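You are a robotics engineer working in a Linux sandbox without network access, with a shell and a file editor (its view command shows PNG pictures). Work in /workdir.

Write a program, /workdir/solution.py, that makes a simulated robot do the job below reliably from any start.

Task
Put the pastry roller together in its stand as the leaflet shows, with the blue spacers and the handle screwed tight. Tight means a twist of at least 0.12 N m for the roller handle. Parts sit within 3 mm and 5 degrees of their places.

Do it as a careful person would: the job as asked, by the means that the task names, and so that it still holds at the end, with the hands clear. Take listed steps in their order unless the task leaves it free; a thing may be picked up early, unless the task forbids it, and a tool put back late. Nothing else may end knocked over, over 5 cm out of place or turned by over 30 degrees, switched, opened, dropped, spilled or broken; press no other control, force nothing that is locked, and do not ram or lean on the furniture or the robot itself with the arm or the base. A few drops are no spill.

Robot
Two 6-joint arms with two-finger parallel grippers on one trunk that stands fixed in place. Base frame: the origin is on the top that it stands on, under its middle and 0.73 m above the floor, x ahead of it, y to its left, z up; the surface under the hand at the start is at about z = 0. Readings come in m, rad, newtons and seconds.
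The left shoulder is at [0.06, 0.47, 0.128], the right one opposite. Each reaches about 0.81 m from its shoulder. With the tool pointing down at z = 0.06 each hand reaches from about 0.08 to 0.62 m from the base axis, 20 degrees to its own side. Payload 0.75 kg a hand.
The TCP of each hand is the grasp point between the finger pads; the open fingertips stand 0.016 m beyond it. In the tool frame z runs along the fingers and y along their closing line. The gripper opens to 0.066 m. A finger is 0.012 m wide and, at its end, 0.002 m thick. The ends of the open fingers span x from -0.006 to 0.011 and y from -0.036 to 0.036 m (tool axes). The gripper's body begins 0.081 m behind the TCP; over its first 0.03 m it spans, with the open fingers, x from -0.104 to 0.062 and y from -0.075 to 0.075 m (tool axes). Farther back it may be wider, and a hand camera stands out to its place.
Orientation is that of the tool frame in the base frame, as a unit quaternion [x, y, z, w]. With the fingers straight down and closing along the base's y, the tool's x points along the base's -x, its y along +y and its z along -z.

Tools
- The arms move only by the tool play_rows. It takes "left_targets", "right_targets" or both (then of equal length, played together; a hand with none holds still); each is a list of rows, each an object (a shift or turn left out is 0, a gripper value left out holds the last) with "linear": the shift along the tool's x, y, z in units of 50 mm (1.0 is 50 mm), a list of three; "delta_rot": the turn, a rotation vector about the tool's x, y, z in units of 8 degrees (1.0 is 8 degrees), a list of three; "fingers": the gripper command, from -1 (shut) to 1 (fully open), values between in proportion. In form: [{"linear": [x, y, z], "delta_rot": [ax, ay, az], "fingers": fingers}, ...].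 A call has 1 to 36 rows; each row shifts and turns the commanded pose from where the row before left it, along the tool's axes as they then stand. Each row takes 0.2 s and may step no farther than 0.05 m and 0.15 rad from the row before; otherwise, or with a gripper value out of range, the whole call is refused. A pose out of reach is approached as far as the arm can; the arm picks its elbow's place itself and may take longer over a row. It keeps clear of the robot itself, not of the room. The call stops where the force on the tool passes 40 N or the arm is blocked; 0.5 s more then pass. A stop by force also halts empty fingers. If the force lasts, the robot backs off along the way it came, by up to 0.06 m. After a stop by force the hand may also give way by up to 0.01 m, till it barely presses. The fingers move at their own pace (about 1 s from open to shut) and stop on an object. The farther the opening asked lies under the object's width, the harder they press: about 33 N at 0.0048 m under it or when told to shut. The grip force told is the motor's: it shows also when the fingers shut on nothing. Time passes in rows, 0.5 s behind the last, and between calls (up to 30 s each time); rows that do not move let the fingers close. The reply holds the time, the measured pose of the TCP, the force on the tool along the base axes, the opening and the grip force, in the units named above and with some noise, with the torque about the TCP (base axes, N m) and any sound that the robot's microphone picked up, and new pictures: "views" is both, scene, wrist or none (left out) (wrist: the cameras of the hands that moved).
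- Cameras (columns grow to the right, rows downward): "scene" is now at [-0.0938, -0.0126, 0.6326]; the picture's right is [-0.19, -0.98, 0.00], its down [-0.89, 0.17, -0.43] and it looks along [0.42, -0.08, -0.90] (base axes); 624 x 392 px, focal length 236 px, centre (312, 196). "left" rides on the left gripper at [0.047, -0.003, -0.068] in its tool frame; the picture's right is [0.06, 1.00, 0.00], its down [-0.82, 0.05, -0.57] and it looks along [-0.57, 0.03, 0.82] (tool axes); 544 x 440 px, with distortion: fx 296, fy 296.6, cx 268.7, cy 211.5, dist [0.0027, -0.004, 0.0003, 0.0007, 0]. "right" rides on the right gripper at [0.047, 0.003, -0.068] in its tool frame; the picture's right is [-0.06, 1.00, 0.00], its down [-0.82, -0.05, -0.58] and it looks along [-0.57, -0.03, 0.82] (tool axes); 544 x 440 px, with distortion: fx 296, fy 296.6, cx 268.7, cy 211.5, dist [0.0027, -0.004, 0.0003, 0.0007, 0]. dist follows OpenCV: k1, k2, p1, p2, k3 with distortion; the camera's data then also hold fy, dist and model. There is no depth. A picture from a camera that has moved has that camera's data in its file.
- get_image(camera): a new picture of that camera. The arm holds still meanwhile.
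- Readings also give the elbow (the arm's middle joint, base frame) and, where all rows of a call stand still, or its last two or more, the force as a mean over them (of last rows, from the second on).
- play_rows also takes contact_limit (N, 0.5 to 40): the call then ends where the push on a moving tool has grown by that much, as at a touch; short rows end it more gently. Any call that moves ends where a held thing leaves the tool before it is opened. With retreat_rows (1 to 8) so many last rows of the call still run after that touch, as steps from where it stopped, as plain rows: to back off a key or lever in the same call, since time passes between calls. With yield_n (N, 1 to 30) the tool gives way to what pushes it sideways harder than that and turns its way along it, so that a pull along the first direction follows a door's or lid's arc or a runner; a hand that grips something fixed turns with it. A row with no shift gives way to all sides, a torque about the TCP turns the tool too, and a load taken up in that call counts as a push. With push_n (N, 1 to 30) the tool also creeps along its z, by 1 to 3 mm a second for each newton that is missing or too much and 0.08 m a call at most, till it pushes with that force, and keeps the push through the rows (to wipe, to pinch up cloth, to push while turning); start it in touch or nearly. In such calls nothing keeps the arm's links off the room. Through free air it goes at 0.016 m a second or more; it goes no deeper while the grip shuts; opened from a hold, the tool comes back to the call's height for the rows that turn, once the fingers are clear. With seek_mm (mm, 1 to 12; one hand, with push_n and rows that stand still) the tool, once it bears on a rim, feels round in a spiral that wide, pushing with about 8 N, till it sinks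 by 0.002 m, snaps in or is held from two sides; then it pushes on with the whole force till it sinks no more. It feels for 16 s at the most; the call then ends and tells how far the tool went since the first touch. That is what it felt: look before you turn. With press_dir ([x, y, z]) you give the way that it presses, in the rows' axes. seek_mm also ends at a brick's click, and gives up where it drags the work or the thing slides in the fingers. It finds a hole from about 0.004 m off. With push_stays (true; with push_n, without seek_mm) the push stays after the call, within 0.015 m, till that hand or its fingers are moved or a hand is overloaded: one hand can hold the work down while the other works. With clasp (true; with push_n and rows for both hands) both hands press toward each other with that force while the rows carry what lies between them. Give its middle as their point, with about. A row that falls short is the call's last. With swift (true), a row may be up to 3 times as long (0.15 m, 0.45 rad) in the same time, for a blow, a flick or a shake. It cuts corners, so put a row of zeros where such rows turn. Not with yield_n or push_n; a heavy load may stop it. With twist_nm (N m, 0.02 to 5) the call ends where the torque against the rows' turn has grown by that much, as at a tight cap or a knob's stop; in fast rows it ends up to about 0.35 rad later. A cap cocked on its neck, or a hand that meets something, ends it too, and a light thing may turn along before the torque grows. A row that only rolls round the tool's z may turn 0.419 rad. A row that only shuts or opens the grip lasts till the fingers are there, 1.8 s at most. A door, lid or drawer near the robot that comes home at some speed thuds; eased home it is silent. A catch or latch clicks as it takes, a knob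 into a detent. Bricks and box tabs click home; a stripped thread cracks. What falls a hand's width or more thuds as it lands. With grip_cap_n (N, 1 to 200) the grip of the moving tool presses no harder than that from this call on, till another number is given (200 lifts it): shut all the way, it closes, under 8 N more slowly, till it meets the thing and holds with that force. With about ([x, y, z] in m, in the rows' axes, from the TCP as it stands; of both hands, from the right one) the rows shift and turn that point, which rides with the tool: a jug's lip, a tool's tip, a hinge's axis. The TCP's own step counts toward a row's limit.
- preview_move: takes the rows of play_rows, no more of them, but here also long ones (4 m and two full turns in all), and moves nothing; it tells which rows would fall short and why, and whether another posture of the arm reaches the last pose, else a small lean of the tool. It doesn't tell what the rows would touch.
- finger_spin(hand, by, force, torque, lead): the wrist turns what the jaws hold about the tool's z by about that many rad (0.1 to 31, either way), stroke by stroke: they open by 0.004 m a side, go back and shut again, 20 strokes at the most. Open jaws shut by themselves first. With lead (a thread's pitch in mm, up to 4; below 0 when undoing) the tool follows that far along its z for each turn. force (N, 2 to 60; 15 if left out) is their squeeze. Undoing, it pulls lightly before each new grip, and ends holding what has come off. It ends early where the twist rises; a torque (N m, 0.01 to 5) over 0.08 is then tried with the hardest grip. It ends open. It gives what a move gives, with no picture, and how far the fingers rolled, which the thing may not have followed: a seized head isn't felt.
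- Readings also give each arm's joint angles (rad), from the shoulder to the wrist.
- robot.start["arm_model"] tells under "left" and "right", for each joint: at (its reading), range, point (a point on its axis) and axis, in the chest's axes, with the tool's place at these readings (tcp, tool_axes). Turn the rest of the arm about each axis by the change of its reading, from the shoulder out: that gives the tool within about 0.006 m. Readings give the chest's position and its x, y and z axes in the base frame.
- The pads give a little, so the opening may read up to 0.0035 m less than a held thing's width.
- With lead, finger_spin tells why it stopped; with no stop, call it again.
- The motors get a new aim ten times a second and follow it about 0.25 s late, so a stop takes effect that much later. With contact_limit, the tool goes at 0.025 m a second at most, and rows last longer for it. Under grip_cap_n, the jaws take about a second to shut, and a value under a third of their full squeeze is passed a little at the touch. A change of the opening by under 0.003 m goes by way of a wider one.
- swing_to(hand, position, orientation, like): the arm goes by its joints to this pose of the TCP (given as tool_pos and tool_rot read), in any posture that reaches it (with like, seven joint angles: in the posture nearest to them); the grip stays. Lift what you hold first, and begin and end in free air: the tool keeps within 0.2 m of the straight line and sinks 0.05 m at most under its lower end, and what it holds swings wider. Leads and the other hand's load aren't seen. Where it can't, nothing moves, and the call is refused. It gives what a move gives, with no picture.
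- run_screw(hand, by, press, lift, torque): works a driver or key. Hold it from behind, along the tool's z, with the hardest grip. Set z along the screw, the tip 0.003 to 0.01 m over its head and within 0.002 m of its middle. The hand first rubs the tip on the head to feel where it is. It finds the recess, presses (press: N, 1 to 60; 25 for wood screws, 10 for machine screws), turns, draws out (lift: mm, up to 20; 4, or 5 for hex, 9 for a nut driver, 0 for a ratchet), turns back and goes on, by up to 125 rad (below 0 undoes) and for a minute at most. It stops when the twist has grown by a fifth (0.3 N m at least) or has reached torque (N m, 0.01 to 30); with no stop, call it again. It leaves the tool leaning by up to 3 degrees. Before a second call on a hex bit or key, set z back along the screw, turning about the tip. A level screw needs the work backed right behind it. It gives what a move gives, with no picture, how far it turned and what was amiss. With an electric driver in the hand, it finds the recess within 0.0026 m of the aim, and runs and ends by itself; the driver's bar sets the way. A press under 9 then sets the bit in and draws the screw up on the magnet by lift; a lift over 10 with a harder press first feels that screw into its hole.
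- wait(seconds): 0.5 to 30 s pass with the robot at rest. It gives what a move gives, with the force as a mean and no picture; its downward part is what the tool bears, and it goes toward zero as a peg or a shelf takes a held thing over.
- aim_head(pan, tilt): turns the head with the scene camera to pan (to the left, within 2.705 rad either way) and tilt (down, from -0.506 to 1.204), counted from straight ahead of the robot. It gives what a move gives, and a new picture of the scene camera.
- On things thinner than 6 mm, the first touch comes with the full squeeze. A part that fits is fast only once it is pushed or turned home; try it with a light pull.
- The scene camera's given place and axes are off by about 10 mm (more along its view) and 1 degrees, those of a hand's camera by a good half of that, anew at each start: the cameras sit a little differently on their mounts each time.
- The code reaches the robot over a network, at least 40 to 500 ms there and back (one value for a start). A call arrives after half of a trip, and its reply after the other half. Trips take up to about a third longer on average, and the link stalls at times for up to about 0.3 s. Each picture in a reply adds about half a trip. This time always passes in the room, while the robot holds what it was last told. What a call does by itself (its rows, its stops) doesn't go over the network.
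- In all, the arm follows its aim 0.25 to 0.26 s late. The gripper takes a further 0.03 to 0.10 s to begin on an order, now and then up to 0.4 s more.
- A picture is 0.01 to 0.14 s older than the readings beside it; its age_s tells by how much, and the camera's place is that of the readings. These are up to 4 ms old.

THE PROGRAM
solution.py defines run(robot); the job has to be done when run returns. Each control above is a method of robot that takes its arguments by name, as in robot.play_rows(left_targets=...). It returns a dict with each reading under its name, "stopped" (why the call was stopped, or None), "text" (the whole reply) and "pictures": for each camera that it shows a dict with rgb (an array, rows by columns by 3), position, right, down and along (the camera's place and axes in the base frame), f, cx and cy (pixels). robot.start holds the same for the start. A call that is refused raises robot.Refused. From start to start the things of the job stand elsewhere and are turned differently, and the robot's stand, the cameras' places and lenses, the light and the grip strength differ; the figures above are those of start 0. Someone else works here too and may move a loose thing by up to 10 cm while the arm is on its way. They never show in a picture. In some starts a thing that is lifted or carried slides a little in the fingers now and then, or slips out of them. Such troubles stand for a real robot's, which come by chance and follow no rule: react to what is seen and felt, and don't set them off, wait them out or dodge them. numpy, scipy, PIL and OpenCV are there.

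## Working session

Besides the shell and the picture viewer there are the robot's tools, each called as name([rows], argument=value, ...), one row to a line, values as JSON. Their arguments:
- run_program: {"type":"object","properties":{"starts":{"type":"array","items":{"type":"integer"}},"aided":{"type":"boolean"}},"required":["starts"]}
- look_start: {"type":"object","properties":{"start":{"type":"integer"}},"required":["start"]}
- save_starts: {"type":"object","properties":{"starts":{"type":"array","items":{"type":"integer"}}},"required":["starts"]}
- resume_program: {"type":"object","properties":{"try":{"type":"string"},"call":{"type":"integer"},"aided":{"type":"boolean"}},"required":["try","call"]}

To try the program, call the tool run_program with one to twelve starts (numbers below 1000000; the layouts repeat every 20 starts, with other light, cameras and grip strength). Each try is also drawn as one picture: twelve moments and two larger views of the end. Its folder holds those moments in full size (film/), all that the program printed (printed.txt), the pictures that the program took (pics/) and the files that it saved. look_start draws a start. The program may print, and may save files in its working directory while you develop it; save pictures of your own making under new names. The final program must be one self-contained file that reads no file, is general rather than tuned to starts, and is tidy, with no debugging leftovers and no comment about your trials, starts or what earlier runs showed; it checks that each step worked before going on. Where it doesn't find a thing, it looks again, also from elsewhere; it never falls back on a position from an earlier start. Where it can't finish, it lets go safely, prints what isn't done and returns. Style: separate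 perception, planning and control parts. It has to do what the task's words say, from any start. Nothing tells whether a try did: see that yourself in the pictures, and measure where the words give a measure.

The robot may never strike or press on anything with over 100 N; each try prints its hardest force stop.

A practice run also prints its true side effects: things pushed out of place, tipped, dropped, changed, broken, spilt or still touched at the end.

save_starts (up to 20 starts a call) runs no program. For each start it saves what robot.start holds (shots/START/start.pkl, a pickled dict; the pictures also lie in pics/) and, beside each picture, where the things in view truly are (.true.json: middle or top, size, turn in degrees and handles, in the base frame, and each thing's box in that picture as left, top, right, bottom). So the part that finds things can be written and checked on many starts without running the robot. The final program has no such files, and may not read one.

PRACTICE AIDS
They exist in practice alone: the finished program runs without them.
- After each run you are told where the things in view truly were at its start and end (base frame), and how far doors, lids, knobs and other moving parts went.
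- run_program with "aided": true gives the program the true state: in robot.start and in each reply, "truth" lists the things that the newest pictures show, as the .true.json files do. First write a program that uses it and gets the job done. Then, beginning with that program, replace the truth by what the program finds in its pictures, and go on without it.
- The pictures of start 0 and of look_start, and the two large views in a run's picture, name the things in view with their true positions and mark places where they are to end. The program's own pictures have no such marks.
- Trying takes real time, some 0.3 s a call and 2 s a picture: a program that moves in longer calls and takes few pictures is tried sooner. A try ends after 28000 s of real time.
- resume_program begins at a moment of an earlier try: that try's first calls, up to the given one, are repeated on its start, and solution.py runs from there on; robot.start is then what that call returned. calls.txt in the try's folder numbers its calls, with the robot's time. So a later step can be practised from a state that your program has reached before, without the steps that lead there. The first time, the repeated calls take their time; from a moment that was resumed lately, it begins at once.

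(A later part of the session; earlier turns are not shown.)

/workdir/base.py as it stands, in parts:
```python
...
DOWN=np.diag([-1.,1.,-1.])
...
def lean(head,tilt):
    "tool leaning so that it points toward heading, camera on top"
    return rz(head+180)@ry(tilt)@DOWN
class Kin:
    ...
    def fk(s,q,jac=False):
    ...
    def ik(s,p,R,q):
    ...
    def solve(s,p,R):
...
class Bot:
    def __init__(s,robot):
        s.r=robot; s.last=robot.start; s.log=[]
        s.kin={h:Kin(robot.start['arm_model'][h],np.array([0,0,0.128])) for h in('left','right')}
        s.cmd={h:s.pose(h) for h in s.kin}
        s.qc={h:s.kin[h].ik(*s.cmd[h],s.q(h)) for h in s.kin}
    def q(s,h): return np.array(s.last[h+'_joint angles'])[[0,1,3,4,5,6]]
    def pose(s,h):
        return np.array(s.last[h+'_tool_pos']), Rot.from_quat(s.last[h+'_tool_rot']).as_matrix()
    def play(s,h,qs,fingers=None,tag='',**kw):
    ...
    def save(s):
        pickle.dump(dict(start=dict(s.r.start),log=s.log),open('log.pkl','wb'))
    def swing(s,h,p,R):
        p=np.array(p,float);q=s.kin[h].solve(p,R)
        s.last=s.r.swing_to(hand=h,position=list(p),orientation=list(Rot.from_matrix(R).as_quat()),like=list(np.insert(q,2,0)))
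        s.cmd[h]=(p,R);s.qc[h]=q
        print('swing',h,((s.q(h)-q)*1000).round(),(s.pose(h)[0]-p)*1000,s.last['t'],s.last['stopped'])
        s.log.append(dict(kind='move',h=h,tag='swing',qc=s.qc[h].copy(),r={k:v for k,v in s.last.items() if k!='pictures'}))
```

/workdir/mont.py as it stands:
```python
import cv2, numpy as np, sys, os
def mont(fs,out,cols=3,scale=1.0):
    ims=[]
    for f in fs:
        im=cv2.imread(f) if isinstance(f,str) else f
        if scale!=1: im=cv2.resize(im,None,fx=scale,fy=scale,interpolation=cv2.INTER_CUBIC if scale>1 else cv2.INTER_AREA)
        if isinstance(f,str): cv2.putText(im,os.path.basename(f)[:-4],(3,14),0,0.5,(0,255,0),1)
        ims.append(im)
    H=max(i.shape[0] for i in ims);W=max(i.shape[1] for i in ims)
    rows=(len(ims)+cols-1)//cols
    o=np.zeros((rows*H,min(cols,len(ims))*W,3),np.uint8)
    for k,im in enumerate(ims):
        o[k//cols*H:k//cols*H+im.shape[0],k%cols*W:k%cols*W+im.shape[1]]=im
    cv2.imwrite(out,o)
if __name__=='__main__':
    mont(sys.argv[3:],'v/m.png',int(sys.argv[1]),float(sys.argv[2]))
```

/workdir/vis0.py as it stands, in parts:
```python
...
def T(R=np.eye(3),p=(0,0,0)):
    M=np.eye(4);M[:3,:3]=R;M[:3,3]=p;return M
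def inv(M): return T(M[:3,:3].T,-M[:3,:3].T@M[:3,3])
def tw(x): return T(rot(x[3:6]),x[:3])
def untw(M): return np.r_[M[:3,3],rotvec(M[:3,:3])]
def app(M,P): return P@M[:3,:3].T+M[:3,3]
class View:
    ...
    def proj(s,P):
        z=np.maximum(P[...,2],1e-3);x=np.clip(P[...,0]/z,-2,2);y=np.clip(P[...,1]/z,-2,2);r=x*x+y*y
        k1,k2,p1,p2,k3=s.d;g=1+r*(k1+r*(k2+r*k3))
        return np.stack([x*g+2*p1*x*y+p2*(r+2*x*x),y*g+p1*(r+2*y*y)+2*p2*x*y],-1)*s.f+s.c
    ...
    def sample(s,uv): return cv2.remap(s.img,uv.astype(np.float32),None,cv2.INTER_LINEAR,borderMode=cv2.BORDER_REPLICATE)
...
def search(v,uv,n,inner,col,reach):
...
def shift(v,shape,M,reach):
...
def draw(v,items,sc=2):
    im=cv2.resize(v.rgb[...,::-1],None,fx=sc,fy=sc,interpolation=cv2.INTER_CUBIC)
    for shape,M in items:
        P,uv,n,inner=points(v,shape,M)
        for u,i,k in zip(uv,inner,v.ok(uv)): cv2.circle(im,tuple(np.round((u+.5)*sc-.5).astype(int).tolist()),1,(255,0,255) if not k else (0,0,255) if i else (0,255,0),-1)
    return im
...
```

View /workdir/v/m.png

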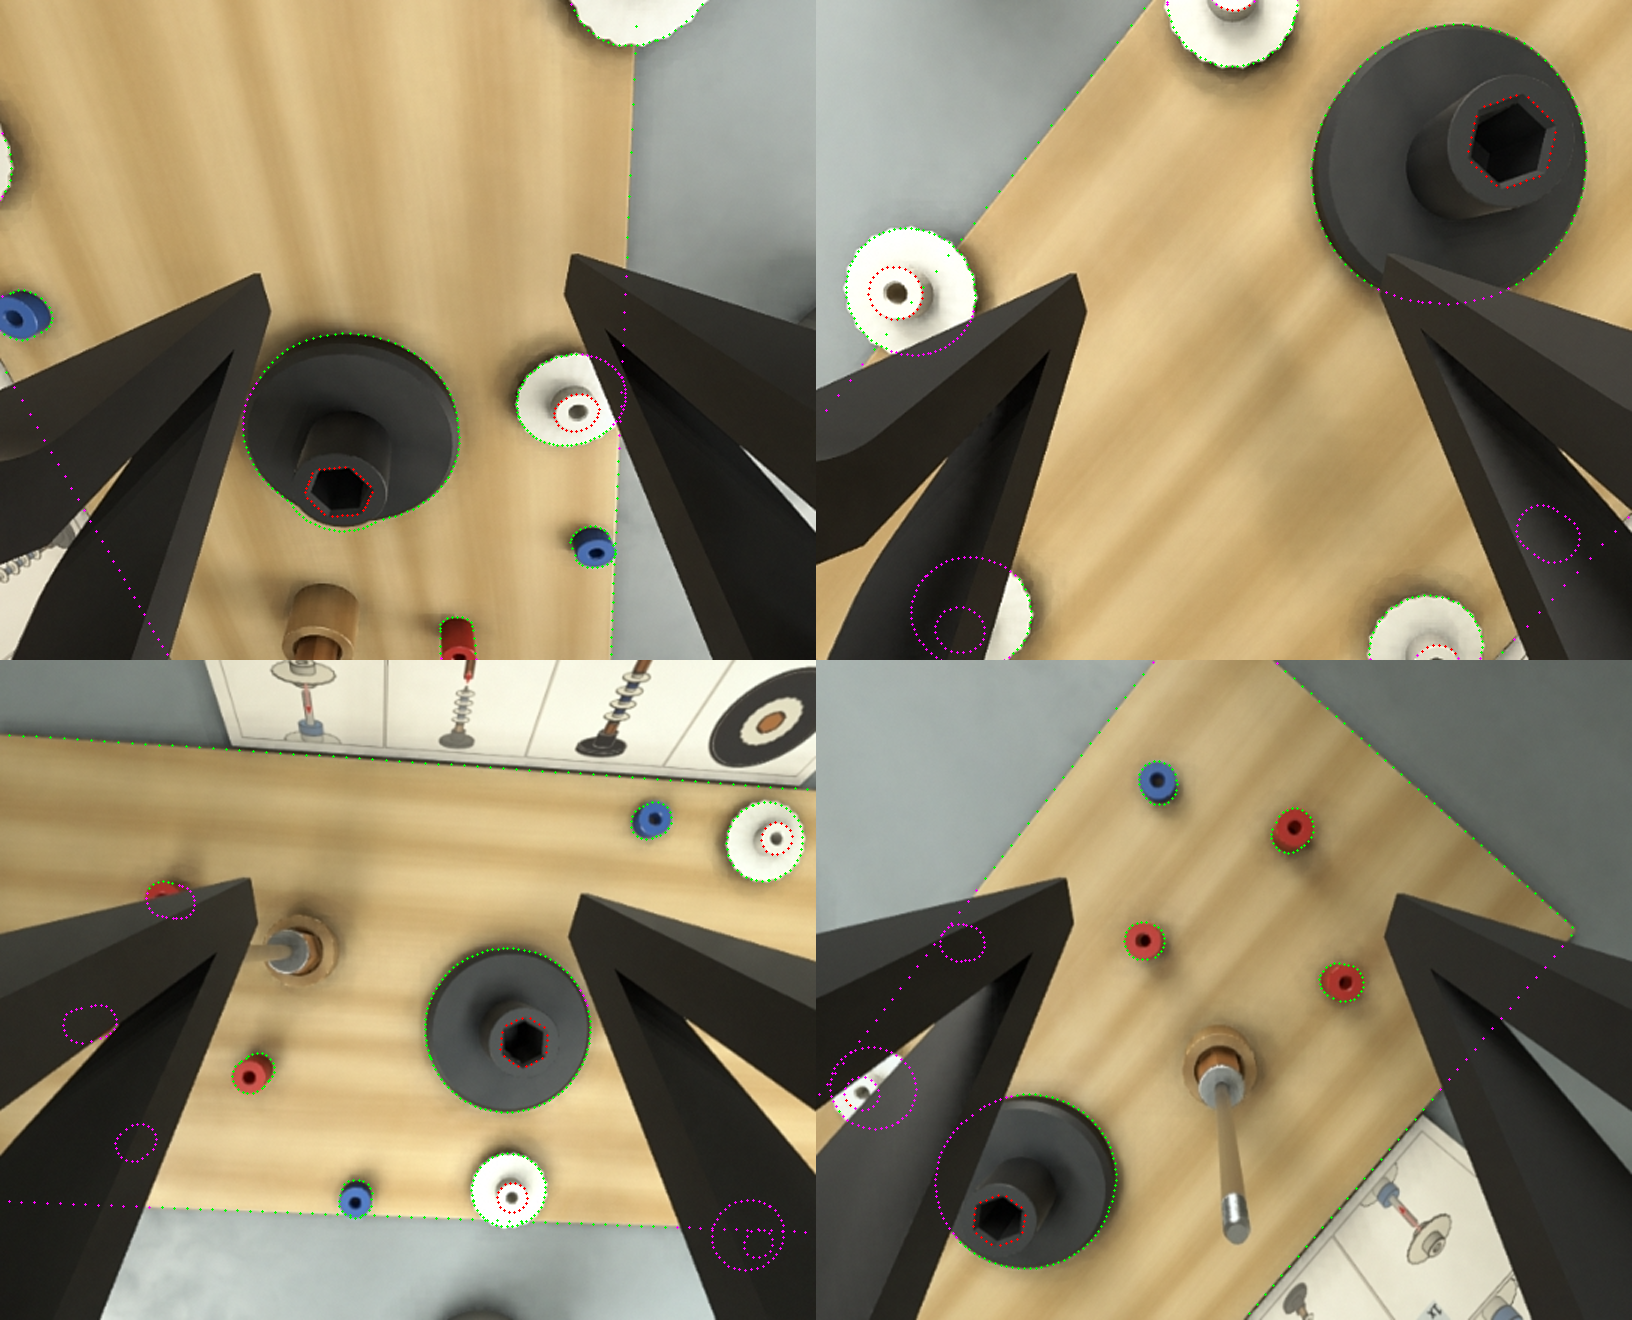

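```bash
cd /workdir; cat > t2.py <<'E'
from vis0 import *
from scipy.optimize import least_squares
import sys
D=pickle.load(open(f'v/cal_{sys.argv[1]}.pkl','rb'))
for h in ('right','left'):
    k=Kin(D['start']['arm_model'][h],np.array([0,0,.128]))
    E=[e for e in D['cams'] if e['h']==h and e['tag']=='cal' and e['med']<0.7]
    Ms=[untw(inv(T(Rot.from_quat(e['r'][h+'_tool_rot']).as_matrix(),e['r'][h+'_tool_pos']))@e['read']) for e in E]
    print(h,len(E),np.mean(Ms,0),np.std(Ms,0));X=tw(np.mean(Ms,0))
    for e in E:
        W=e['read']@inv(X);e['q']=k.ik(W[:3,3],W[:3,:3],np.array(e['r'][h+'_joint angles'])[[0,1,3,4,5,6]])
        e['L']=np.linalg.cholesky(e['H']).T
        p,R,J,P=k.fk(e['q'],True);A=J[3:].T
        masses=[(1,0.8,P[1]+(P[2]-P[1])*.7),(2,0.75,P[2]+(P[4]-P[2])*.6),(4,0.15,P[4]+(P[5]-P[4])*.4),(5,0.55,p+R@[-.01,0,-.1])]
        e['tau']=np.array([sum(np.cross(c-P[j],[0,0,-9.81*m])@A[j] for l,m,c in masses if l>=j) for j in range(6)])
    def res(x,on,raw=False):
        x=x*on;o=[]
        for e in E:
            q=e['q']+x[:6]+x[12:18]*e['tau']+x[24:30]*np.tanh(e['tau']/0.02)+x[30:36]*e['q']+x[36:42]*np.sin(e['q'])+x[42:48]*np.cos(e['q'])
            p,R=k.fk(q);d=untw(inv(e['C'])@tw(x[18:24])@T(R,p)@X@tw(x[6:12]))
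            o.append(d if raw else e['L']@d)
        return np.array(o) if raw else np.r_[np.concatenate(o),x/0.05]
    for name,g in (('off+mount',[0,1]),('+sag',[0,1,2]),('+play',[0,1,4]),('+sag+play',[0,1,2,4]),('+sag+play+base',[0,1,2,3,4]),('+sag+play+gain',[0,1,2,4,5]),('all',range(8))):
        on=np.repeat([i in g for i in range(8)],6).astype(float)
        idx=np.nonzero(on)[0]
        def full(y): x=np.zeros(48);x[idx]=y;return x
        s=least_squares(lambda y:res(full(y),on),np.zeros(len(idx)),x_scale=.01,max_nfev=8);x=full(s.x);r=res(x,on,True)
        print(name,'chi2/n %.2f'%(2*s.cost/6/len(E)),(r.std(0)[:3]*1000).round(2),np.degrees(r.std(0)[3:]).round(2))
        if name in sys.argv[2:]: print((x.reshape(8,6)[list(g)]*1000).round(1))
E
time python3 t2.py 003_start6 +sag+play +sag+play+gain
```

```text
right 22 [ 0.047   0.0027 -0.0681 -0.469  -0.4979  1.5751] [0.0004 0.0004 0.0003 0.001  0.001  0.0008]
off+mount chi2/n 38.58 [2.58 1.81 0.81] [0.3  0.39 0.1 ]
+sag chi2/n 30.11 [2.18 1.63 0.75] [0.25 0.34 0.08]
+play chi2/n 37.13 [2.61 1.85 0.79] [0.31 0.4  0.12]
+sag+play chi2/n 25.43 [2.1  1.52 0.72] [0.24 0.33 0.09]
[[ 20.9  -5.7  12.2 -14.8 -40.3 -16.2]
 [ -3.5  -5.7  -3.9  -3.   14.2  -9.6]
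 [  0.    0.8  -4.2  21.5  10.5  -1.3]
 [ -0.   -5.7  12.2  -2.3   0.  -66.7]]
+sag+play+base chi2/n 2.50 [0.6  0.93 0.31] [0.16 0.11 0.03]
+sag+play+gain chi2/n 21.89 [2.22 1.36 0.69] [0.22 0.34 0.08]
[[ 18.1 -11.3  -4.3 -14.8 -41.5 -15.9]
 [ -3.6  -5.7  -3.1  -2.5  14.3  -9.2]
 [ -0.    3.    1.8  25.    4.5  -0.6]
 [ -0.  -11.3  -4.3  -2.5   0.1 -30.1]
 [  2.9  -1.6   6.8   2.1   2.8   0.1]]
all chi2/n 1.81 [0.58 0.88 0.28] [0.15 0.11 0.03]
left 22 [ 0.047  -0.0028 -0.0684 -0.4901 -0.4614  1.4609] [0.0002 0.0003 0.0002 0.0013 0.0012 0.0008]
off+mount chi2/n 12.76 [2.17 2.4  0.63] [0.35 0.34 0.06]
+sag chi2/n 10.26 [2.13 2.35 0.5 ] [0.35 0.34 0.06]
+play chi2/n 11.92 [2.15 2.4  0.63] [0.35 0.34 0.05]
+sag+play chi2/n 8.86 [1.99 2.15 0.51] [0.32 0.3  0.06]
[[  3.2  -4.7   9.5   7.  -23.5   2.6]
 [ -2.2   2.4   1.    7.9   0.9  -2.4]
 [  0.    0.6  -1.8   5.1  -6.6   0. ]
 [  0.   -4.7   9.5   0.    1.7   0. ]]
+sag+play+base chi2/n 1.17 [0.46 0.41 0.22] [0.06 0.08 0.02]
+sag+play+gain chi2/n 7.18 [2.02 2.   0.49] [0.3  0.3  0.07]
[[  0.5   3.6  -0.6   6.9 -24.5   2.7]
 [ -2.3   2.    1.4   9.2   0.9  -2.5]
 [ -0.   -3.4   2.7 -33.9   2.3  -0.2]
 [ -0.    3.6  -0.6  -0.3   1.2 -11. ]
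 [  2.8  27.8   2.9 -21.2   1.5  -0.2]]
all chi2/n 0.93 [0.47 0.37 0.21] [0.06 0.08 0.02]
real	0m11.297s
user	0m12.566s
sys	0m0.068s
```

```bash
cd /workdir; sed -i "s/for name,g in ((.*$/for name,g in (('base',[0,1,3]),('base+sag',[0,1,2,3]),('base+sag+play',[0,1,2,3,4]),('base+sag+gain',[0,1,2,3,5])):/" t2.py; python3 t2.py 003_start6 base base+sag
```

```text
right 22 [ 0.047   0.0027 -0.0681 -0.469  -0.4979  1.5751] [0.0004 0.0004 0.0003 0.001  0.001  0.0008]
base chi2/n 3.25 [0.6  0.94 0.32] [0.17 0.12 0.04]
[[  4.    4.7  -4.6 -13.2 -37.2 -22.3]
 [ -3.2  -5.9  -2.5  -5.   10.2 -19.9]
 [ -7.6   0.1  -0.4  -0.5  -4.3   0.4]]
base+sag chi2/n 2.67 [0.6  0.92 0.31] [0.16 0.11 0.04]
[[  4.2   4.9   7.2 -13.3 -36.4 -22.1]
 [ -3.2  -5.7  -3.4  -5.8  10.1 -19.7]
 [  0.   -0.1  -3.7  -3.6   0.3 -31.2]
 [ -7.6   0.1  -1.7  -1.   -4.    0.6]]
base+sag+play chi2/n 2.50 [0.6  0.93 0.31] [0.16 0.11 0.03]
base+sag+gain chi2/n 2.27 [0.58 0.88 0.31] [0.15 0.11 0.04]
left 22 [ 0.047  -0.0028 -0.0684 -0.4901 -0.4614  1.4609] [0.0002 0.0003 0.0002 0.0013 0.0012 0.0008]
base chi2/n 1.52 [0.58 0.47 0.27] [0.08 0.09 0.03]
[[ -1.1  -0.7   4.2   8.9 -22.5   0.4]
 [ -2.3   2.3   2.8   7.2   2.4   1.3]
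 [ -2.2   1.1  -1.6   4.3  -6.7   2.2]]
base+sag chi2/n 1.33 [0.47 0.42 0.24] [0.07 0.08 0.02]
[[ -1.    5.    8.2   9.  -22.3   0.4]
 [ -2.4   2.1   3.    6.9   2.4   1.3]
 [  0.   -0.4  -1.8   0.2   1.8  16.5]
 [ -2.3   1.3  -0.6   2.9  -7.9   2.2]]
base+sag+play chi2/n 1.17 [0.46 0.41 0.22] [0.06 0.08 0.02]
base+sag+gain chi2/n 1.25 [0.47 0.41 0.23] [0.07 0.08 0.03]
```

```bash
cd /workdir; cat base.py > solution.py; cat >> solution.py <<'E'
def run(robot):
    b=Bot(robot)
    h='right'
    b.swing('left',[0.3,0.45,0.27],DOWN)
    b.swing(h,[0.28,-0.05,0.23],lean(0,31))
    q0=b.qc[h].copy()
    for i in range(3):
        b.last=robot.wait(seconds=1);b.log.append(dict(kind='move',h=h,tag='wait',qc=b.qc[h].copy(),r=b.last))
    for i in range(8): b.play(h,[q0],tag='still')
    for j in range(6):
        q=q0.copy();q[j]-=0.04;b.play(h,[q,q],tag=f'j{j}')
        for s in [1]*18+[-1]*0:
            q[j]+=0.002*s*(1.5 if j in(1,2) else 1);b.play(h,[q],tag=f'j{j}')
        b.play(h,[q0,q0],tag='back')
    b.save()
E
```

```text
(no output)
```

run_program(starts=[26])

```text
start 26: the program ran to its end; ended at 120 s after 133 calls; force stops 0; side effects: none; picture: runs/005_start26/film.png
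truly, at the start (base frame, m): roller axle middle [0.33, 0.15, 0.103], turned -70.0 degrees; fluted wheel middle [0.132, -0.196, 0.019], turned 99.0 degrees; blue spacer middle [0.438, -0.095, 0.014], turned 61.0 degrees; fluted wheel middle [0.244, -0.3, 0.019], turned 173.0 degrees; blue spacer middle [0.182, 0.269, 0.014], turned -152.0 degrees; fluted wheel middle [0.16, -0.009, 0.019], turned 41.0 degrees; blue spacer middle [0.146, 0.105, 0.014], turned 136.0 degrees; fluted wheel middle [0.427, -0.177, 0.019], turned 179.0 degrees; roller handle middle [0.426, -0.278, 0.041], turned 170.0 degrees; roller stand middle [0.28, 0.0, 0.034], turned -90.0 degrees; red spacer middle [0.24, 0.183, 0.019], turned -90.0 degrees; roller board middle [0.3, 0.0, 0.02], turned -90.0 degrees; red spacer middle [0.36, 0.245, 0.019], turned -90.0 degrees; red spacer middle [0.27, 0.3, 0.019], turned -90.0 degrees; roller leaflet middle [0.57, 0.0, 0.133], turned -90.0 degrees
truly, at the end (base frame, m): roller axle middle [0.33, 0.15, 0.103], turned -70.0 degrees; fluted wheel middle [0.132, -0.196, 0.019], turned 99.0 degrees; blue spacer middle [0.438, -0.095, 0.014], turned 61.0 degrees; fluted wheel middle [0.244, -0.3, 0.019], turned 173.0 degrees; blue spacer middle [0.182, 0.269, 0.014], turned -152.0 degrees; fluted wheel middle [0.16, -0.009, 0.019], turned 41.0 degrees; blue spacer middle [0.146, 0.105, 0.014], turned 136.0 degrees; fluted wheel middle [0.427, -0.177, 0.019], turned 179.0 degrees; roller handle middle [0.426, -0.278, 0.041], turned 170.0 degrees; roller stand middle [0.28, 0.0, 0.034], turned -90.0 degrees; roller board middle [0.3, 0.0, 0.02], turned -90.0 degrees; red spacer middle [0.27, 0.3, 0.019], turned -90.0 degrees; red spacer middle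 [0.24, 0.183, 0.019], turned -90.0 degrees; roller leaflet middle [0.57, 0.0, 0.133], turned -90.0 degrees; red spacer middle [0.36, 0.245, 0.019], turned -90.0 degrees
swing left [ 6. 20. -1. -2.  3.  4.] [ 2.  -1.4 -4.4] 1.7 None
swing right [-2. 39.  3.  6.  1.  4.] [  0.8   2.5 -19.3] 4.6 None
```

```bash
cd /workdir; python3 - <<'E'
from base import *
import glob
d=pickle.load(open(sorted(glob.glob('runs/*/log.pkl'))[-1],'rb'))
h='right';k=Kin(d['start']['arm_model'][h],np.array([0,0,0.128]))
def qq(e):
    q=np.array(e['r'][h+'_joint angles'])[[0,1,3,4,5,6]]
    return q,k.ik(np.array(e['r'][h+'_tool_pos']),Rot.from_quat(e['r'][h+'_tool_rot']).as_matrix(),q)
L=[e for e in d['log'] if e['h']==h];q0=L[0]['qc'];print(q0)
for e in L:
    if e['tag'] in('swing','wait','still','back'):
        a,b=qq(e);print(e['tag'],e['r']['t'],((a-q0)*1000).round(),((b-q0)*1000).round(1),e['r'][h+'_tool_pos'],e['r'][h+'_contact_force'])
for j in range(6):
    E=[e for e in L if e['tag']==f'j{j}']
    print(j,'cmd',np.array([(e['qc']-q0)[j]*1000 for e in E]).round())
    print(j,'rd ',np.array([(qq(e)[0]-q0)[j]*1000 for e in E]).round())
    print(j,'ik ',np.array([(qq(e)[1]-q0)[j]*1000 for e in E]).round())
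    J=k.fk(q0,True)[2][:3,j]
    if j<5: print(j,'pos',np.array([(np.array(e['r'][h+'_tool_pos'])-E[0]['r'][h+'_tool_pos'])@J/(J@J)*1000 for e in E]).round(1))
E
```

```text
[ 1.299   0.2651  1.308  -0.5257  1.4298 -1.805 ]
swing 4.6 [-2. 39.  3.  6.  1.  4.] [-2.4 38.9  1.7  6.   2.1  3.2] [0.2808, -0.0475, 0.2107] [5.4, 18.8, 5.6]
wait 6.2 [-2. 39.  4.  6.  1.  2.] [-1.5 37.8  4.1  4.   0.5  2.9] [0.2807, -0.0476, 0.2107] [4.3, 15.3, 4.7]
wait 7.8 [-2. 37.  4.  6.  1.  2.] [-1.3 35.1  7.9  3.9 -2.8  2.2] [0.2805, -0.0478, 0.2108] [4.7, 14.1, 3.6]
wait 9.5 [-2. 37.  6.  6. -1.  2.] [-1.1 34.6  8.2  3.9 -2.6  2.3] [0.2804, -0.0479, 0.2109] [4.5, 12.8, 2.5]
still 10.3 [ 0. 35.  6.  4. -1.  2.] [-0.9 34.5  8.   3.9 -2.3  2.4] [0.2803, -0.0479, 0.211] [3.5, 13.1, 2.3]
still 11.2 [ 0. 35.  6.  4. -1.  2.] [-0.5 33.9  7.6  4.  -1.2  2.2] [0.2801, -0.048, 0.2114] [3.9, 12.2, 2.3]
still 12.0 [ 0. 35.  6.  4. -1.  2.] [-0.6 33.6  7.8  4.  -1.1  2. ] [0.2801, -0.0481, 0.2115] [4.4, 11.8, 2.4]
still 12.8 [ 0. 35.  6.  4. -1.  2.] [-0.4 33.4  7.7  4.  -0.7  2.1] [0.28, -0.0481, 0.2116] [3.6, 10.3, 2.0]
still 13.7 [ 0. 33.  8.  4. -1.  2.] [-0.6 33.5  7.1  4.6 -0.3  1.6] [0.28, -0.0481, 0.2117] [3.2, 10.5, 1.0]
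still 14.5 [ 0. 33.  8.  4. -1.  2.] [-0.4 33.   7.4  4.6 -0.1  1.7] [0.2799, -0.0482, 0.2118] [2.4, 10.1, 1.7]
still 15.4 [ 0. 33.  8.  4. -1.  2.] [-0.6 33.5  7.1  4.6 -0.3  1.6] [0.28, -0.0481, 0.2117] [2.6, 9.6, 0.6]
still 16.2 [ 0. 33.  8.  4. -1.  2.] [-0.4 33.4  6.9  4.6  0.1  1.6] [0.2799, -0.0481, 0.2118] [3.6, 9.0, 0.7]
back 33.5 [-2. 26. 10.  2. -4.  4.] [-4.1 25.9 10.3  4.4 -5.8  0.4] [0.2814, -0.049, 0.2143] [2.9, 7.4, 0.9]
back 50.8 [-2. 14.  8.  4. -2. -3.] [-2.3 15.2  6.9  5.3 -1.1 -4.8] [0.2802, -0.0498, 0.2202] [-2.6, -9.2, -6.1]
back 68.4 [-2. 14. 13.  6. -2. -7.] [-3.1 13.7 14.2  6.1 -3.4 -7.8] [0.2801, -0.0509, 0.2185] [-2.7, -7.8, -4.4]
back 85.5 [-4. 14. 10.  4. -4. -3.] [-4.4 14.   9.4  5.7 -4.6 -3.7] [0.281, -0.0501, 0.22] [-0.3, -0.3, -0.4]
back 103.1 [ -4.  14.  11.   4. -11.  -5.] [ -3.8  14.2  10.7   4.8 -10.8  -5.1] [0.2811, -0.049, 0.2197] [-0.1, 3.8, 2.3]
back 120.2 [-4. 14. 10.  8. -6. -8.] [-4.8 14.9  7.7  7.9 -4.7 -8.6] [0.2809, -0.0497, 0.2199] [-1.0, -2.9, -2.0]
0 cmd [-40. -38. -36. -34. -32. -30. -28. -26. -24. -22. -20. -18. -16. -14. -12. -10.  -8.  -6.  -4.]
0 rd  [-39. -39. -39. -35. -35. -34. -30. -28. -28. -25. -23. -21. -20. -16. -16. -13. -11.  -9.  -7.]
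0 ik  [-39. -39. -39. -36. -36. -34. -31. -28. -28. -25. -24. -22. -20. -16. -16. -12. -11.  -9.  -9.]
0 pos [ 0.   0.   0.   2.3  2.4  5.1  7.7 10.6 10.9 13.5 15.1 17.2 19.1 22.3 22.5 26.1 27.3 29.8 29.9]
1 cmd [-40. -37. -34. -31. -28. -25. -22. -19. -16. -13. -10.  -7.  -4.  -1.   2.   5.   8.  11.  14.]
1 rd  [-3. -3. -3. -3. -3. -5. -5. -5. -5. -5. -5. -3. -3. -3.  6.  7. 11. 14. 14.]
1 ik  [-3. -3. -4. -4. -5. -5. -5. -5. -6. -6. -5. -5. -3. -4.  6.  8. 11. 14. 14.]
1 pos [ 0.  -0.5 -0.9 -1.1 -1.6 -1.4 -1.6 -1.5 -1.9 -2.1 -2.  -1.4 -0.9 -0.6  8.5  9.  12.6 15.3 16.2]
2 cmd [-40. -37. -34. -31. -28. -25. -22. -19. -16. -13. -10.  -7.  -4.  -1.   2.   5.   8.  11.  14.]
2 rd  [-25. -25. -25. -25. -23. -20. -16. -11.  -9.  -6.  -4.   1.   1.   3.   3.   6.   8.  11.  13.]
2 ik  [-26. -29. -27. -27. -26. -21. -17. -12.  -7.  -5.  -4.  -0.  -2.   1.   2.   6.   8.  11.  14.]
2 pos [ 0.  -0.8 -1.1 -1.1  0.7  5.2  8.6 11.6 14.9 18.5 18.9 24.3 24.6 26.6 27.  31.1 31.7 35.8 39.3]
3 cmd [-40. -38. -36. -34. -32. -30. -28. -26. -24. -22. -20. -18. -16. -14. -12. -10.  -8.  -6.  -4.]
3 rd  [-27. -27. -27. -27. -29. -27. -27. -27. -17. -17. -17. -17. -17.  -6.  -6.  -6.  -6.  -5.  -5.]
3 ik  [-28. -27. -27. -27. -27. -27. -27. -27. -17. -17. -17. -17. -17.  -8.  -6.  -6.  -6.  -6.  -5.]
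3 pos [ 0.  -2.4 -3.2 -3.5 -4.1 -2.3 -2.  -2.   8.9  9.1  9.2  9.2  9.  17.1 17.4 17.4 17.8 17.8 19.5]
4 cmd [-40. -38. -36. -34. -32. -30. -28. -26. -24. -22. -20. -18. -16. -14. -12. -10.  -8.  -6.  -4.]
4 rd  [-35. -39. -42. -42. -41. -41. -41. -34. -34. -34. -30. -30. -30. -30. -27. -27. -27. -11. -11.]
4 ik  [-36. -38. -43. -43. -43. -40. -40. -35. -33. -33. -28. -29. -29. -30. -26. -25. -23. -11.  -9.]
4 pos [ 0.  -2.9 -6.9 -6.4 -6.4 -5.9 -5.4  2.5  3.   3.   6.1  6.7 10.2 10.2 14.9 15.4 15.4 28.  27.4]
5 cmd [-40. -38. -36. -34. -32. -30. -28. -26. -24. -22. -20. -18. -16. -14. -12. -10.  -8.  -6.  -4.]
5 rd  [-42. -42. -42. -42. -42. -35. -35. -35. -35. -35. -29. -28. -28. -28. -24. -24. -24. -17. -17.]
5 ik  [-42. -43. -43. -43. -41. -35. -33. -33. -33. -33. -30. -28. -28. -28. -24. -24. -24. -19. -17.]
```

```bash
cd /workdir; cat > t3.py <<'E'
from vis0 import *
from mont import mont
from scipy.optimize import least_squares
def fshape(g,gap):
    xa,xb,dy,th,x1,y1,x4,y4,za=g;L=[]
    for s in(1,-1):
        y=gap/2+dy;c=(0.005,s*(y+.004),-.01)
        A=(xa,s*y,za);B=(xb,s*y,.016);B2=(xb,s*(y+th),.016)
        L+=[(A,(x1,s*(y+y1),-.03),c),(A,B,c),(B,B2,c),(B2,(x4,s*(y+y4),-.02),c)]
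    return dict(lines=L,col=[-1,-1,-1])
def pts(sh):
    return np.concatenate([np.array(a)+np.linspace(.5/k+m,1-.5/k-m,k)[:,None]*(np.array(b)-a) for (a,b,c),k,m in zip(sh['lines'],[30,6,2,24]*2,[.02,.1,.15,.02]*2)])
def meas(v,sh,M,reach,o=0):
    P=pts(sh);ks=[30,6,2,24]*2
    Tn=np.repeat([np.subtract(b,a) for a,b,c in sh['lines']],ks,0);C=np.repeat([c for a,b,c in sh['lines']],ks,0)
    uv=v.proj(app(M,P));t=v.proj(app(M,P+1e-3*Tn))-uv
    n=np.stack([t[:,1],-t[:,0]],1);n/=np.linalg.norm(n,axis=1)[:,None]
    n*=np.sign(((uv-v.proj(app(M,C)))*n).sum(1))[:,None];uv=uv+o
    off,ok,b=search(v,uv,n,np.zeros(len(P),bool),sh['col'],reach);ok&=v.ok(uv)&(b>15)
    return n*ok[:,None],((uv*n).sum(1)+off)*ok
D=[]
for i in range(20):
    s=pickle.load(open(f'shots/{i}/start.pkl','rb'))
    if i in(1,5,9,10,16): print(i,s['left_tool_pos'],s['left_joint angles'],s['right_tool_pos'],s['right_joint angles'],s['head pan, tilt'],s['pictures']['left']['f'],s['pictures']['left']['dist'],s['pictures']['scene']['f'],s['chest position'])
    for h in('left','right'):
        v=View(s['pictures'][h]);D.append([inv(v.read)@T(Rot.from_quat(s[h+'_tool_rot']).as_matrix(),s[h+'_tool_pos']),[(v,0.066)]])
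d=pickle.load(open('runs/004_start6/log.pkl','rb'));E=[e for e in d['log'] if e['kind']=='pic'][4:7]
print([e['r']['right_finger_gap'] for e in E])
D.append([D[13][0],[(View(e['pic']),e['r']['right_finger_gap']) for e in E]*3])
g=np.array([-.001,.006,0,.002,-.016,0,.018,.011,.016]);X=np.zeros((len(D),6));pr=np.array([.003]*3+[.006]*3)
for k,(M,V) in enumerate(D):
    v,gap=V[0];dark=(v.img.max(2)<0.5*np.percentile(v.img.max(2),75))
    o,sc=shift(v,fshape(g,gap),M,35);X[k,:2]=o/296*.09
for reach in (14,10,6,4,2,2):
    def res(g,k,x,ms): return np.concatenate([(v.proj(app(tw(x)@D[k][0],pts(fshape(g,gap))))*n).sum(1)-b for (v,gap),(n,b) in zip(D[k][1],ms)])
    N=9+6*len(D)
    for it in range(2):
        H=np.zeros((N,N));G=np.zeros(N);H[:9,:9]=np.eye(9)/.01**2;meds=[]
        for k,(M,V) in enumerate(D):
            ms=[meas(v,fshape(g,gap),tw(X[k])@M,reach) for v,gap in V]
            f=lambda y:res(y[:9],k,y[9:],ms);y=np.r_[g,X[k]];r=f(y);J=np.stack([(f(y+1e-6*e)-r)/1e-6 for e in np.eye(15)],1)
            w=1/(1+(r/(reach/4))**2);ix=np.r_[:9,9+6*k:15+6*k];H[np.ix_(ix,ix)]+=J.T@(w[:,None]*J);G[ix]+=J.T@(w*r)
            H[ix[9:],ix[9:]]+=1/pr**2;G[ix[9:]]+=X[k]/pr**2;meds.append(np.percentile(abs(r[r!=0]),80))
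        dx=-np.linalg.solve(H,G);g+=dx[:9];X+=dx[9:].reshape(-1,6)
print((g*1000).round(2));print(np.round(meds,2));print(X.mean(0)*1000,X.std(0)*1000);print(X[12:14]*1000,X[-1]*1000)
print(np.sqrt(np.diag(np.linalg.inv(H[9:15,9:15])))*300)
mont([draw(v,[(fshape(g,gap),tw(X[k])@D[k][0])],1) for k,j in((0,0),(38,0),(40,1),(40,2)) for v,gap in [D[k][1][j]]],'v/m.png',2)
E
python3 t3.py
```

```text
1 [0.3691, 0.198, 0.2271] [0.723, 0.187, 0.0, 1.333, 0.0, 1.634, 0.721] [0.3383, -0.105, 0.2264] [0.92, 0.372, 0.0, 1.065, -0.002, 1.717, 0.918] [-0.03, 1.023] 296.0 [ 0.0027 -0.004   0.0003  0.0007  0.    ] 289.6 [0.0002, -0.0, 0.1279]
5 [0.3206, 0.1512, 0.2271] [0.887, 0.187, 0.0, 1.333, 0.0, 1.634, 0.885] [0.329, -0.1317, 0.2702] [0.899, 0.293, 0.0, 1.035, 0.0, 1.827, 0.899] [-0.148, 0.923] 296.0 [ 0.0027 -0.004   0.0003  0.0007  0.    ] 318.7 [-0.0001, -0.0002, 0.1279]
9 [0.3674, 0.4639, 0.2611] [0.021, -0.162, 0.0, 1.642, -0.003, 1.67, 0.019] [0.396, -0.4701, 0.2047] [0.002, -0.068, 0.0, 1.728, -0.003, 1.491, 0.002] [0.211, 1.052] 296.0 [ 0.0027 -0.004   0.0003  0.0007  0.    ] 254.1 [-0.0001, 0.0001, 0.1279]
10 [0.3073, 0.284, 0.2745] [0.646, -0.15, 0.0, 1.585, 0.0, 1.716, 0.642] [0.3959, -0.4698, 0.205] [0.002, -0.068, 0.0, 1.728, -0.002, 1.491, -0.002] [0.314, 1.148] 296.0 [ 0.0027 -0.004   0.0003  0.0007  0.    ] 242.7 [0.0, -0.0, 0.1279]
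16 [0.3163, 0.2749, 0.3321] [0.651, -0.061, 0.0, 1.29, 0.0, 1.922, 0.649] [0.3962, -0.4698, 0.205] [0.0, -0.068, 0.0, 1.728, 0.0, 1.491, 0.002] [-0.091, 1.115] 296.0 [ 0.0027 -0.004   0.0003  0.0007  0.    ] 245.6 [-0.0001, -0.0001, 0.1282]
[0.066, 0.0213, 0.0]
[ -1.31   8.54  -0.64   1.49 -16.55   3.87  16.    16.36  16.15]
[0.25 0.22 0.27 0.59 0.18 0.27 0.27 0.28 1.36 0.23 0.19 0.26 0.18 0.29 0.28 0.28 0.24 0.3  0.26 0.2  0.23 0.24 0.26 0.47 0.25 0.23 0.27 0.25 0.25 0.26 0.27 0.29 0.25 0.25 0.23 0.23 0.26 0.27 0.25
 0.25 1.11]
[ 1.0701 -0.1189  0.2884  0.0309  1.4321 -1.5872] [3.4502 3.3223 4.9305 5.3331 4.1209 6.9873]
[[ 1.6694 -1.1956 -4.4391 -3.9369  1.0174 -8.1125]
 [ 1.9015  5.1661  1.313   1.9977  7.001  -6.5653]] [ 1.8582  5.2168  1.2798  2.7183  7.5246 -6.4237]
[0.1087 0.0747 0.0507 0.9289 1.1212 0.3745]
```

View /workdir/v/m.png

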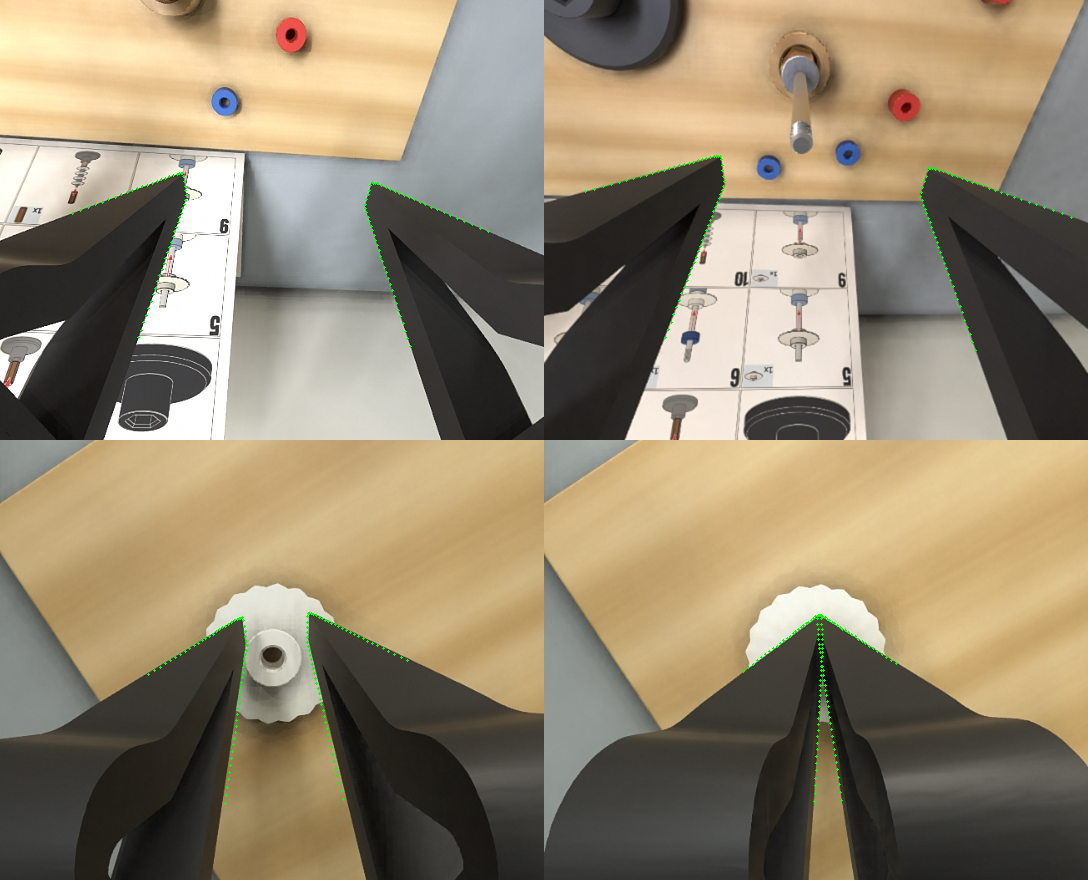

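```bash
cd /workdir; python3 - <<'E'
from base import *
for run in ('004_start6','005_start26'):
    d=pickle.load(open(f'runs/{run}/log.pkl','rb'))
    h='right';k=Kin(d['start']['arm_model'][h],np.array([0,0,0.128]))
    X=[];Y=[];G=[]
    for e in d['log']:
        if e['kind']!='move' or e['h']!=h: continue
        q=np.array(e['r'][h+'_joint angles'])[[0,1,3,4,5,6]];p,R,J,P=k.fk(q,True);A=J[3:].T
        masses=[(1,0.8,P[1]+(P[2]-P[1])*.7),(2,0.75,P[2]+(P[4]-P[2])*.6),(4,0.15,P[4]+(P[5]-P[4])*.4),(5,0.55,p+R@[-.01,0,-.1])]
        G.append([sum(np.cross(c-P[j],[0,0,-9.81*m])@A[j] for l,m,c in masses if l>=j) for j in range(6)])
        X.append(q-e['qc']);Y.append(J.T@np.r_[e['r'][h+'_contact_force'],e['r'][h+'_torque']])
    X=np.array(X);Y=np.array(Y);G=np.array(G)
    for j in range(6):
        A=np.c_[X[:,j],G[:,j]] if j else X[:,:1];c=np.linalg.lstsq(A,Y[:,j],rcond=None)[0]
        print(run,j,c,'sd',Y[:,j].std().round(3),'res',(Y[:,j]-A@c).std().round(3),'g',G[:,j].mean().round(2))
    if run[2]=='4':
        for j in (1,2,4): print(np.c_[X[:,j]*1000,Y[:,j],G[:,j]].T.round(1))
    else:
        for j in (3,4): print(np.c_[X[:,j]*1000,Y[:,j]][12+20*j:32+20*j].T.round(2))
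print(k.fk(np.zeros(6),True)[3],k.fk(np.zeros(6)))
E
```

```text
004_start6 0 [76.9857] sd 0.727 res 0.703 g 0.0
004_start6 1 [45.0717 -0.0137] sd 1.712 res 1.582 g 4.78
004_start6 2 [263.2216  -0.4583] sd 3.132 res 1.528 g 3.22
004_start6 3 [ 0.5575 -0.6972] sd 0.279 res 0.271 g -0.07
004_start6 4 [-136.9729    2.5559] sd 1.824 res 1.69 g 0.09
004_start6 5 [ 0.7588 -3.6932] sd 0.035 res 0.034 g -0.0
[[23.1 20.1 -2.5  4.3  5.2 33.2 30.4  0.  26.5  2.5  2.5  7.7  6.  12.7 27.9  4.   4.   5.  22.9  6.   6.3  7.2 -3.5]
 [ 0.2 -0.1 -2.  -2.4 -2.3  3.2 -0.2 -2.1  3.1  1.1  0.7  2.1 -1.9  1.9  0.4 -1.2 -0.6 -0.9  1.4  1.1  0.6 -0.1  3. ]
 [ 2.4  2.4  3.8  4.8  4.9  4.4  3.4  4.   3.6  4.5  4.5  8.1  8.1  8.1  3.4  3.8  3.8  3.8  3.3  5.9  5.9  5.9  7.1]]
[[-4.5  0.5  0.  -5.4 -7.6 11.5 -1.8  1.6 17.  15.1 15.1 14.9  6.3 26.9 -3.  -5.  -3.  -3.  20.  15.6 12.3 10.4 29. ]
 [-3.2 -3.4 -2.2 -2.6 -2.5  3.1 -3.8 -2.6  3.   4.5  3.6  5.  -2.   2.4 -3.  -1.7 -0.8 -1.2  1.8  4.5  2.7  1.4  5.9]
 [ 3.4  3.4  3.7  3.   2.9  3.6  3.6  2.8  3.6  3.6  3.6  3.3  3.2  3.3  3.1  2.4  2.4  2.4  3.1  3.4  3.4  3.4  3.3]]
[[  3.    3.   12.4   9.3  11.3  -0.9   2.2   4.8  -4.6   4.4   4.4  -2.3   0.2 -13.3   0.5   0.4   0.4  -1.6 -13.5   2.   -2.6  -2.5 -14.8]
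 [ -1.7  -1.5  -0.4  -0.6  -0.6   0.5  -2.3  -0.7   0.3   2.7   2.3   4.6  -0.6   1.7  -1.6   0.3   0.3   0.3  -0.6   3.2   1.9   1.2   4. ]
 [  0.    0.    0.4   0.3   0.3   0.3   0.3   0.3   0.3   0.3   0.3  -0.   -0.1  -0.1  -0.2  -0.2  -0.2  -0.2  -0.2   0.    0.    0.    0. ]]
005_start26 0 [-14.2242] sd 0.647 res 0.652 g 0.0
005_start26 1 [25.9337 -0.0591] sd 0.755 res 0.716 g 6.22
005_start26 2 [326.5379  -0.9697] sd 1.879 res 1.64 g 3.45
005_start26 3 [27.8097 -0.689 ] sd 0.271 res 0.265 g 0.25
005_start26 4 [-9.281  -7.6385] sd 1.278 res 1.297 g 0.05
005_start26 5 [2.9536 3.8661] sd 0.033 res 0.03 g 0.0
[[12.68 10.68  8.68  6.68  2.68  2.68  0.68 -1.32  6.68  4.68  2.68  0.68 -1.32  7.68  5.68  3.68  1.68  0.68 -1.32  3.68]
 [ 0.56  0.68  0.46  0.03 -0.14 -0.2  -0.3  -0.34  0.16  0.13 -0.08 -0.1   0.06  0.14 -0.11 -0.13 -0.11 -0.05  0.13  0.  ]]
[[  5.16  -0.84  -5.84  -7.84  -8.84 -10.84 -12.84  -7.84  -9.84 -11.84  -9.84 -11.84 -13.84 -15.84 -14.84 -16.84 -18.84  -4.84  -6.84 -10.84]
 [  1.28   0.67   0.06  -0.01   0.04  -1.37  -1.09   0.56   0.16  -2.01  -0.55  -1.2   -1.79  -0.76  -0.87  -0.68  -0.75   2.46   1.44  -0.77]]
[[ 0.06   -0.47    0.08  ]
 [ 0.06   -0.47    0.128 ]
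 [ 0.1195 -0.47    0.428 ]
 [ 0.1195 -0.47    0.628 ]
 [ 0.1195 -0.47    0.7281]
 [ 0.1195 -0.47    0.8329]] (array([ 0.1194, -0.4699,  0.9279]), array([[ 1.    , -0.0009, -0.0008],
       [ 0.0009,  1.    , -0.    ],
       [ 0.0008,  0.    ,  1.    ]]))
```

```bash
cd /workdir; python3 - <<'E'
from vis0 import *
import json,collections
S=collections.defaultdict(list)
for i in range(20):
    s=pickle.load(open(f'shots/{i}/start.pkl','rb'))
    v=View(s['pictures']['scene']);M=inv(v.read);v.img=v.rgb.astype(np.float32)
    g=np.mgrid[.2:.4:.01,-.25:.25:.01].reshape(2,-1).T
    col=lambda P:np.median(v.sample(v.proj(app(M,np.array(P)))[None])[0],0)
    wood=col(np.c_[g,0*g[:,0]])
    L=np.log((v.img+4)/(wood+4));F=np.dstack([L[...,0]-L[...,1],L[...,2]-L[...,1],L[...,1]])
    S['wood'].append(wood)
    uv=v.proj(app(M,np.c_[g,0*g[:,0]])).round().astype(int);w=F[uv[:,1],uv[:,0]];S['wood15'].append(np.percentile(w,15,0));S['wood85'].append(np.percentile(w,85,0))
    for p in([.03,.2,0],[.03,-.12,0]):
        u=v.proj(app(M,np.array([p])))[0].astype(int);S['table'].append(np.median(F[u[1]-2:u[1]+3,u[0]-2:u[0]+3].reshape(-1,3),0))
    for t in json.load(open(f'shots/{i}/pics/000_scene.true.json'))['things']:
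        if 'box' not in t or t['name'] in('roller board','roller leaflet','roller axle','blue tray'): continue
        a,b,c,d=t['box'];m=max(1,(c-a)//5);n=max(1,(d-b)//5)
        S[t['name']].append(np.median(F[b+n:d-n+1,a+m:c-m+1].reshape(-1,3),0))
for k,x in S.items(): print(k,len(x),*np.percentile(x,[0,10,50,90,100],0).T.round(2))
E
```

```text
wood 20 [138.95 158.38 182.48 204.58 213.3 ] [133.87 135.93 153.   171.69 176.75] [ 93.7   94.61 105.44 129.57 164.16]
wood15 20 [-0.13 -0.11 -0.06 -0.03 -0.03] [-0.04 -0.03 -0.03 -0.02 -0.02] [-0.85 -0.76 -0.58 -0.31 -0.2 ]
wood85 20 [0.01 0.02 0.02 0.02 0.03] [0.08 0.08 0.11 0.24 0.28] [0.08 0.09 0.11 0.13 0.14]
table 40 [-0.22 -0.21 -0.2  -0.2  -0.19] [0.29 0.33 0.35 0.36 0.37] [-0.13 -0.06  0.07  0.17  0.19]
fluted wheel 80 [-0.2  -0.17 -0.15 -0.14 -0.11] [0.06 0.27 0.29 0.31 0.35] [0.13 0.25 0.33 0.4  0.44]
blue spacer 59 [-0.56 -0.51 -0.45 -0.32 -0.25] [0.67 0.73 0.79 0.83 0.86] [-0.94 -0.81 -0.61 -0.46 -0.37]
roller handle 20 [0.15 0.17 0.21 0.24 0.25] [-0.24 -0.23 -0.18 -0.09  0.  ] [-0.74 -0.7  -0.5  -0.39 -0.14]
red spacer 60 [0.8  0.82 0.86 0.9  0.94] [-0.03  0.02  0.06  0.13  0.16] [-1.5  -1.33 -1.12 -0.99 -0.84]
roller stand 19 [-0.22 -0.18 -0.16 -0.16 -0.15] [0.31 0.32 0.33 0.35 0.36] [-1.18 -1.15 -1.06 -1.02 -0.98]
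```

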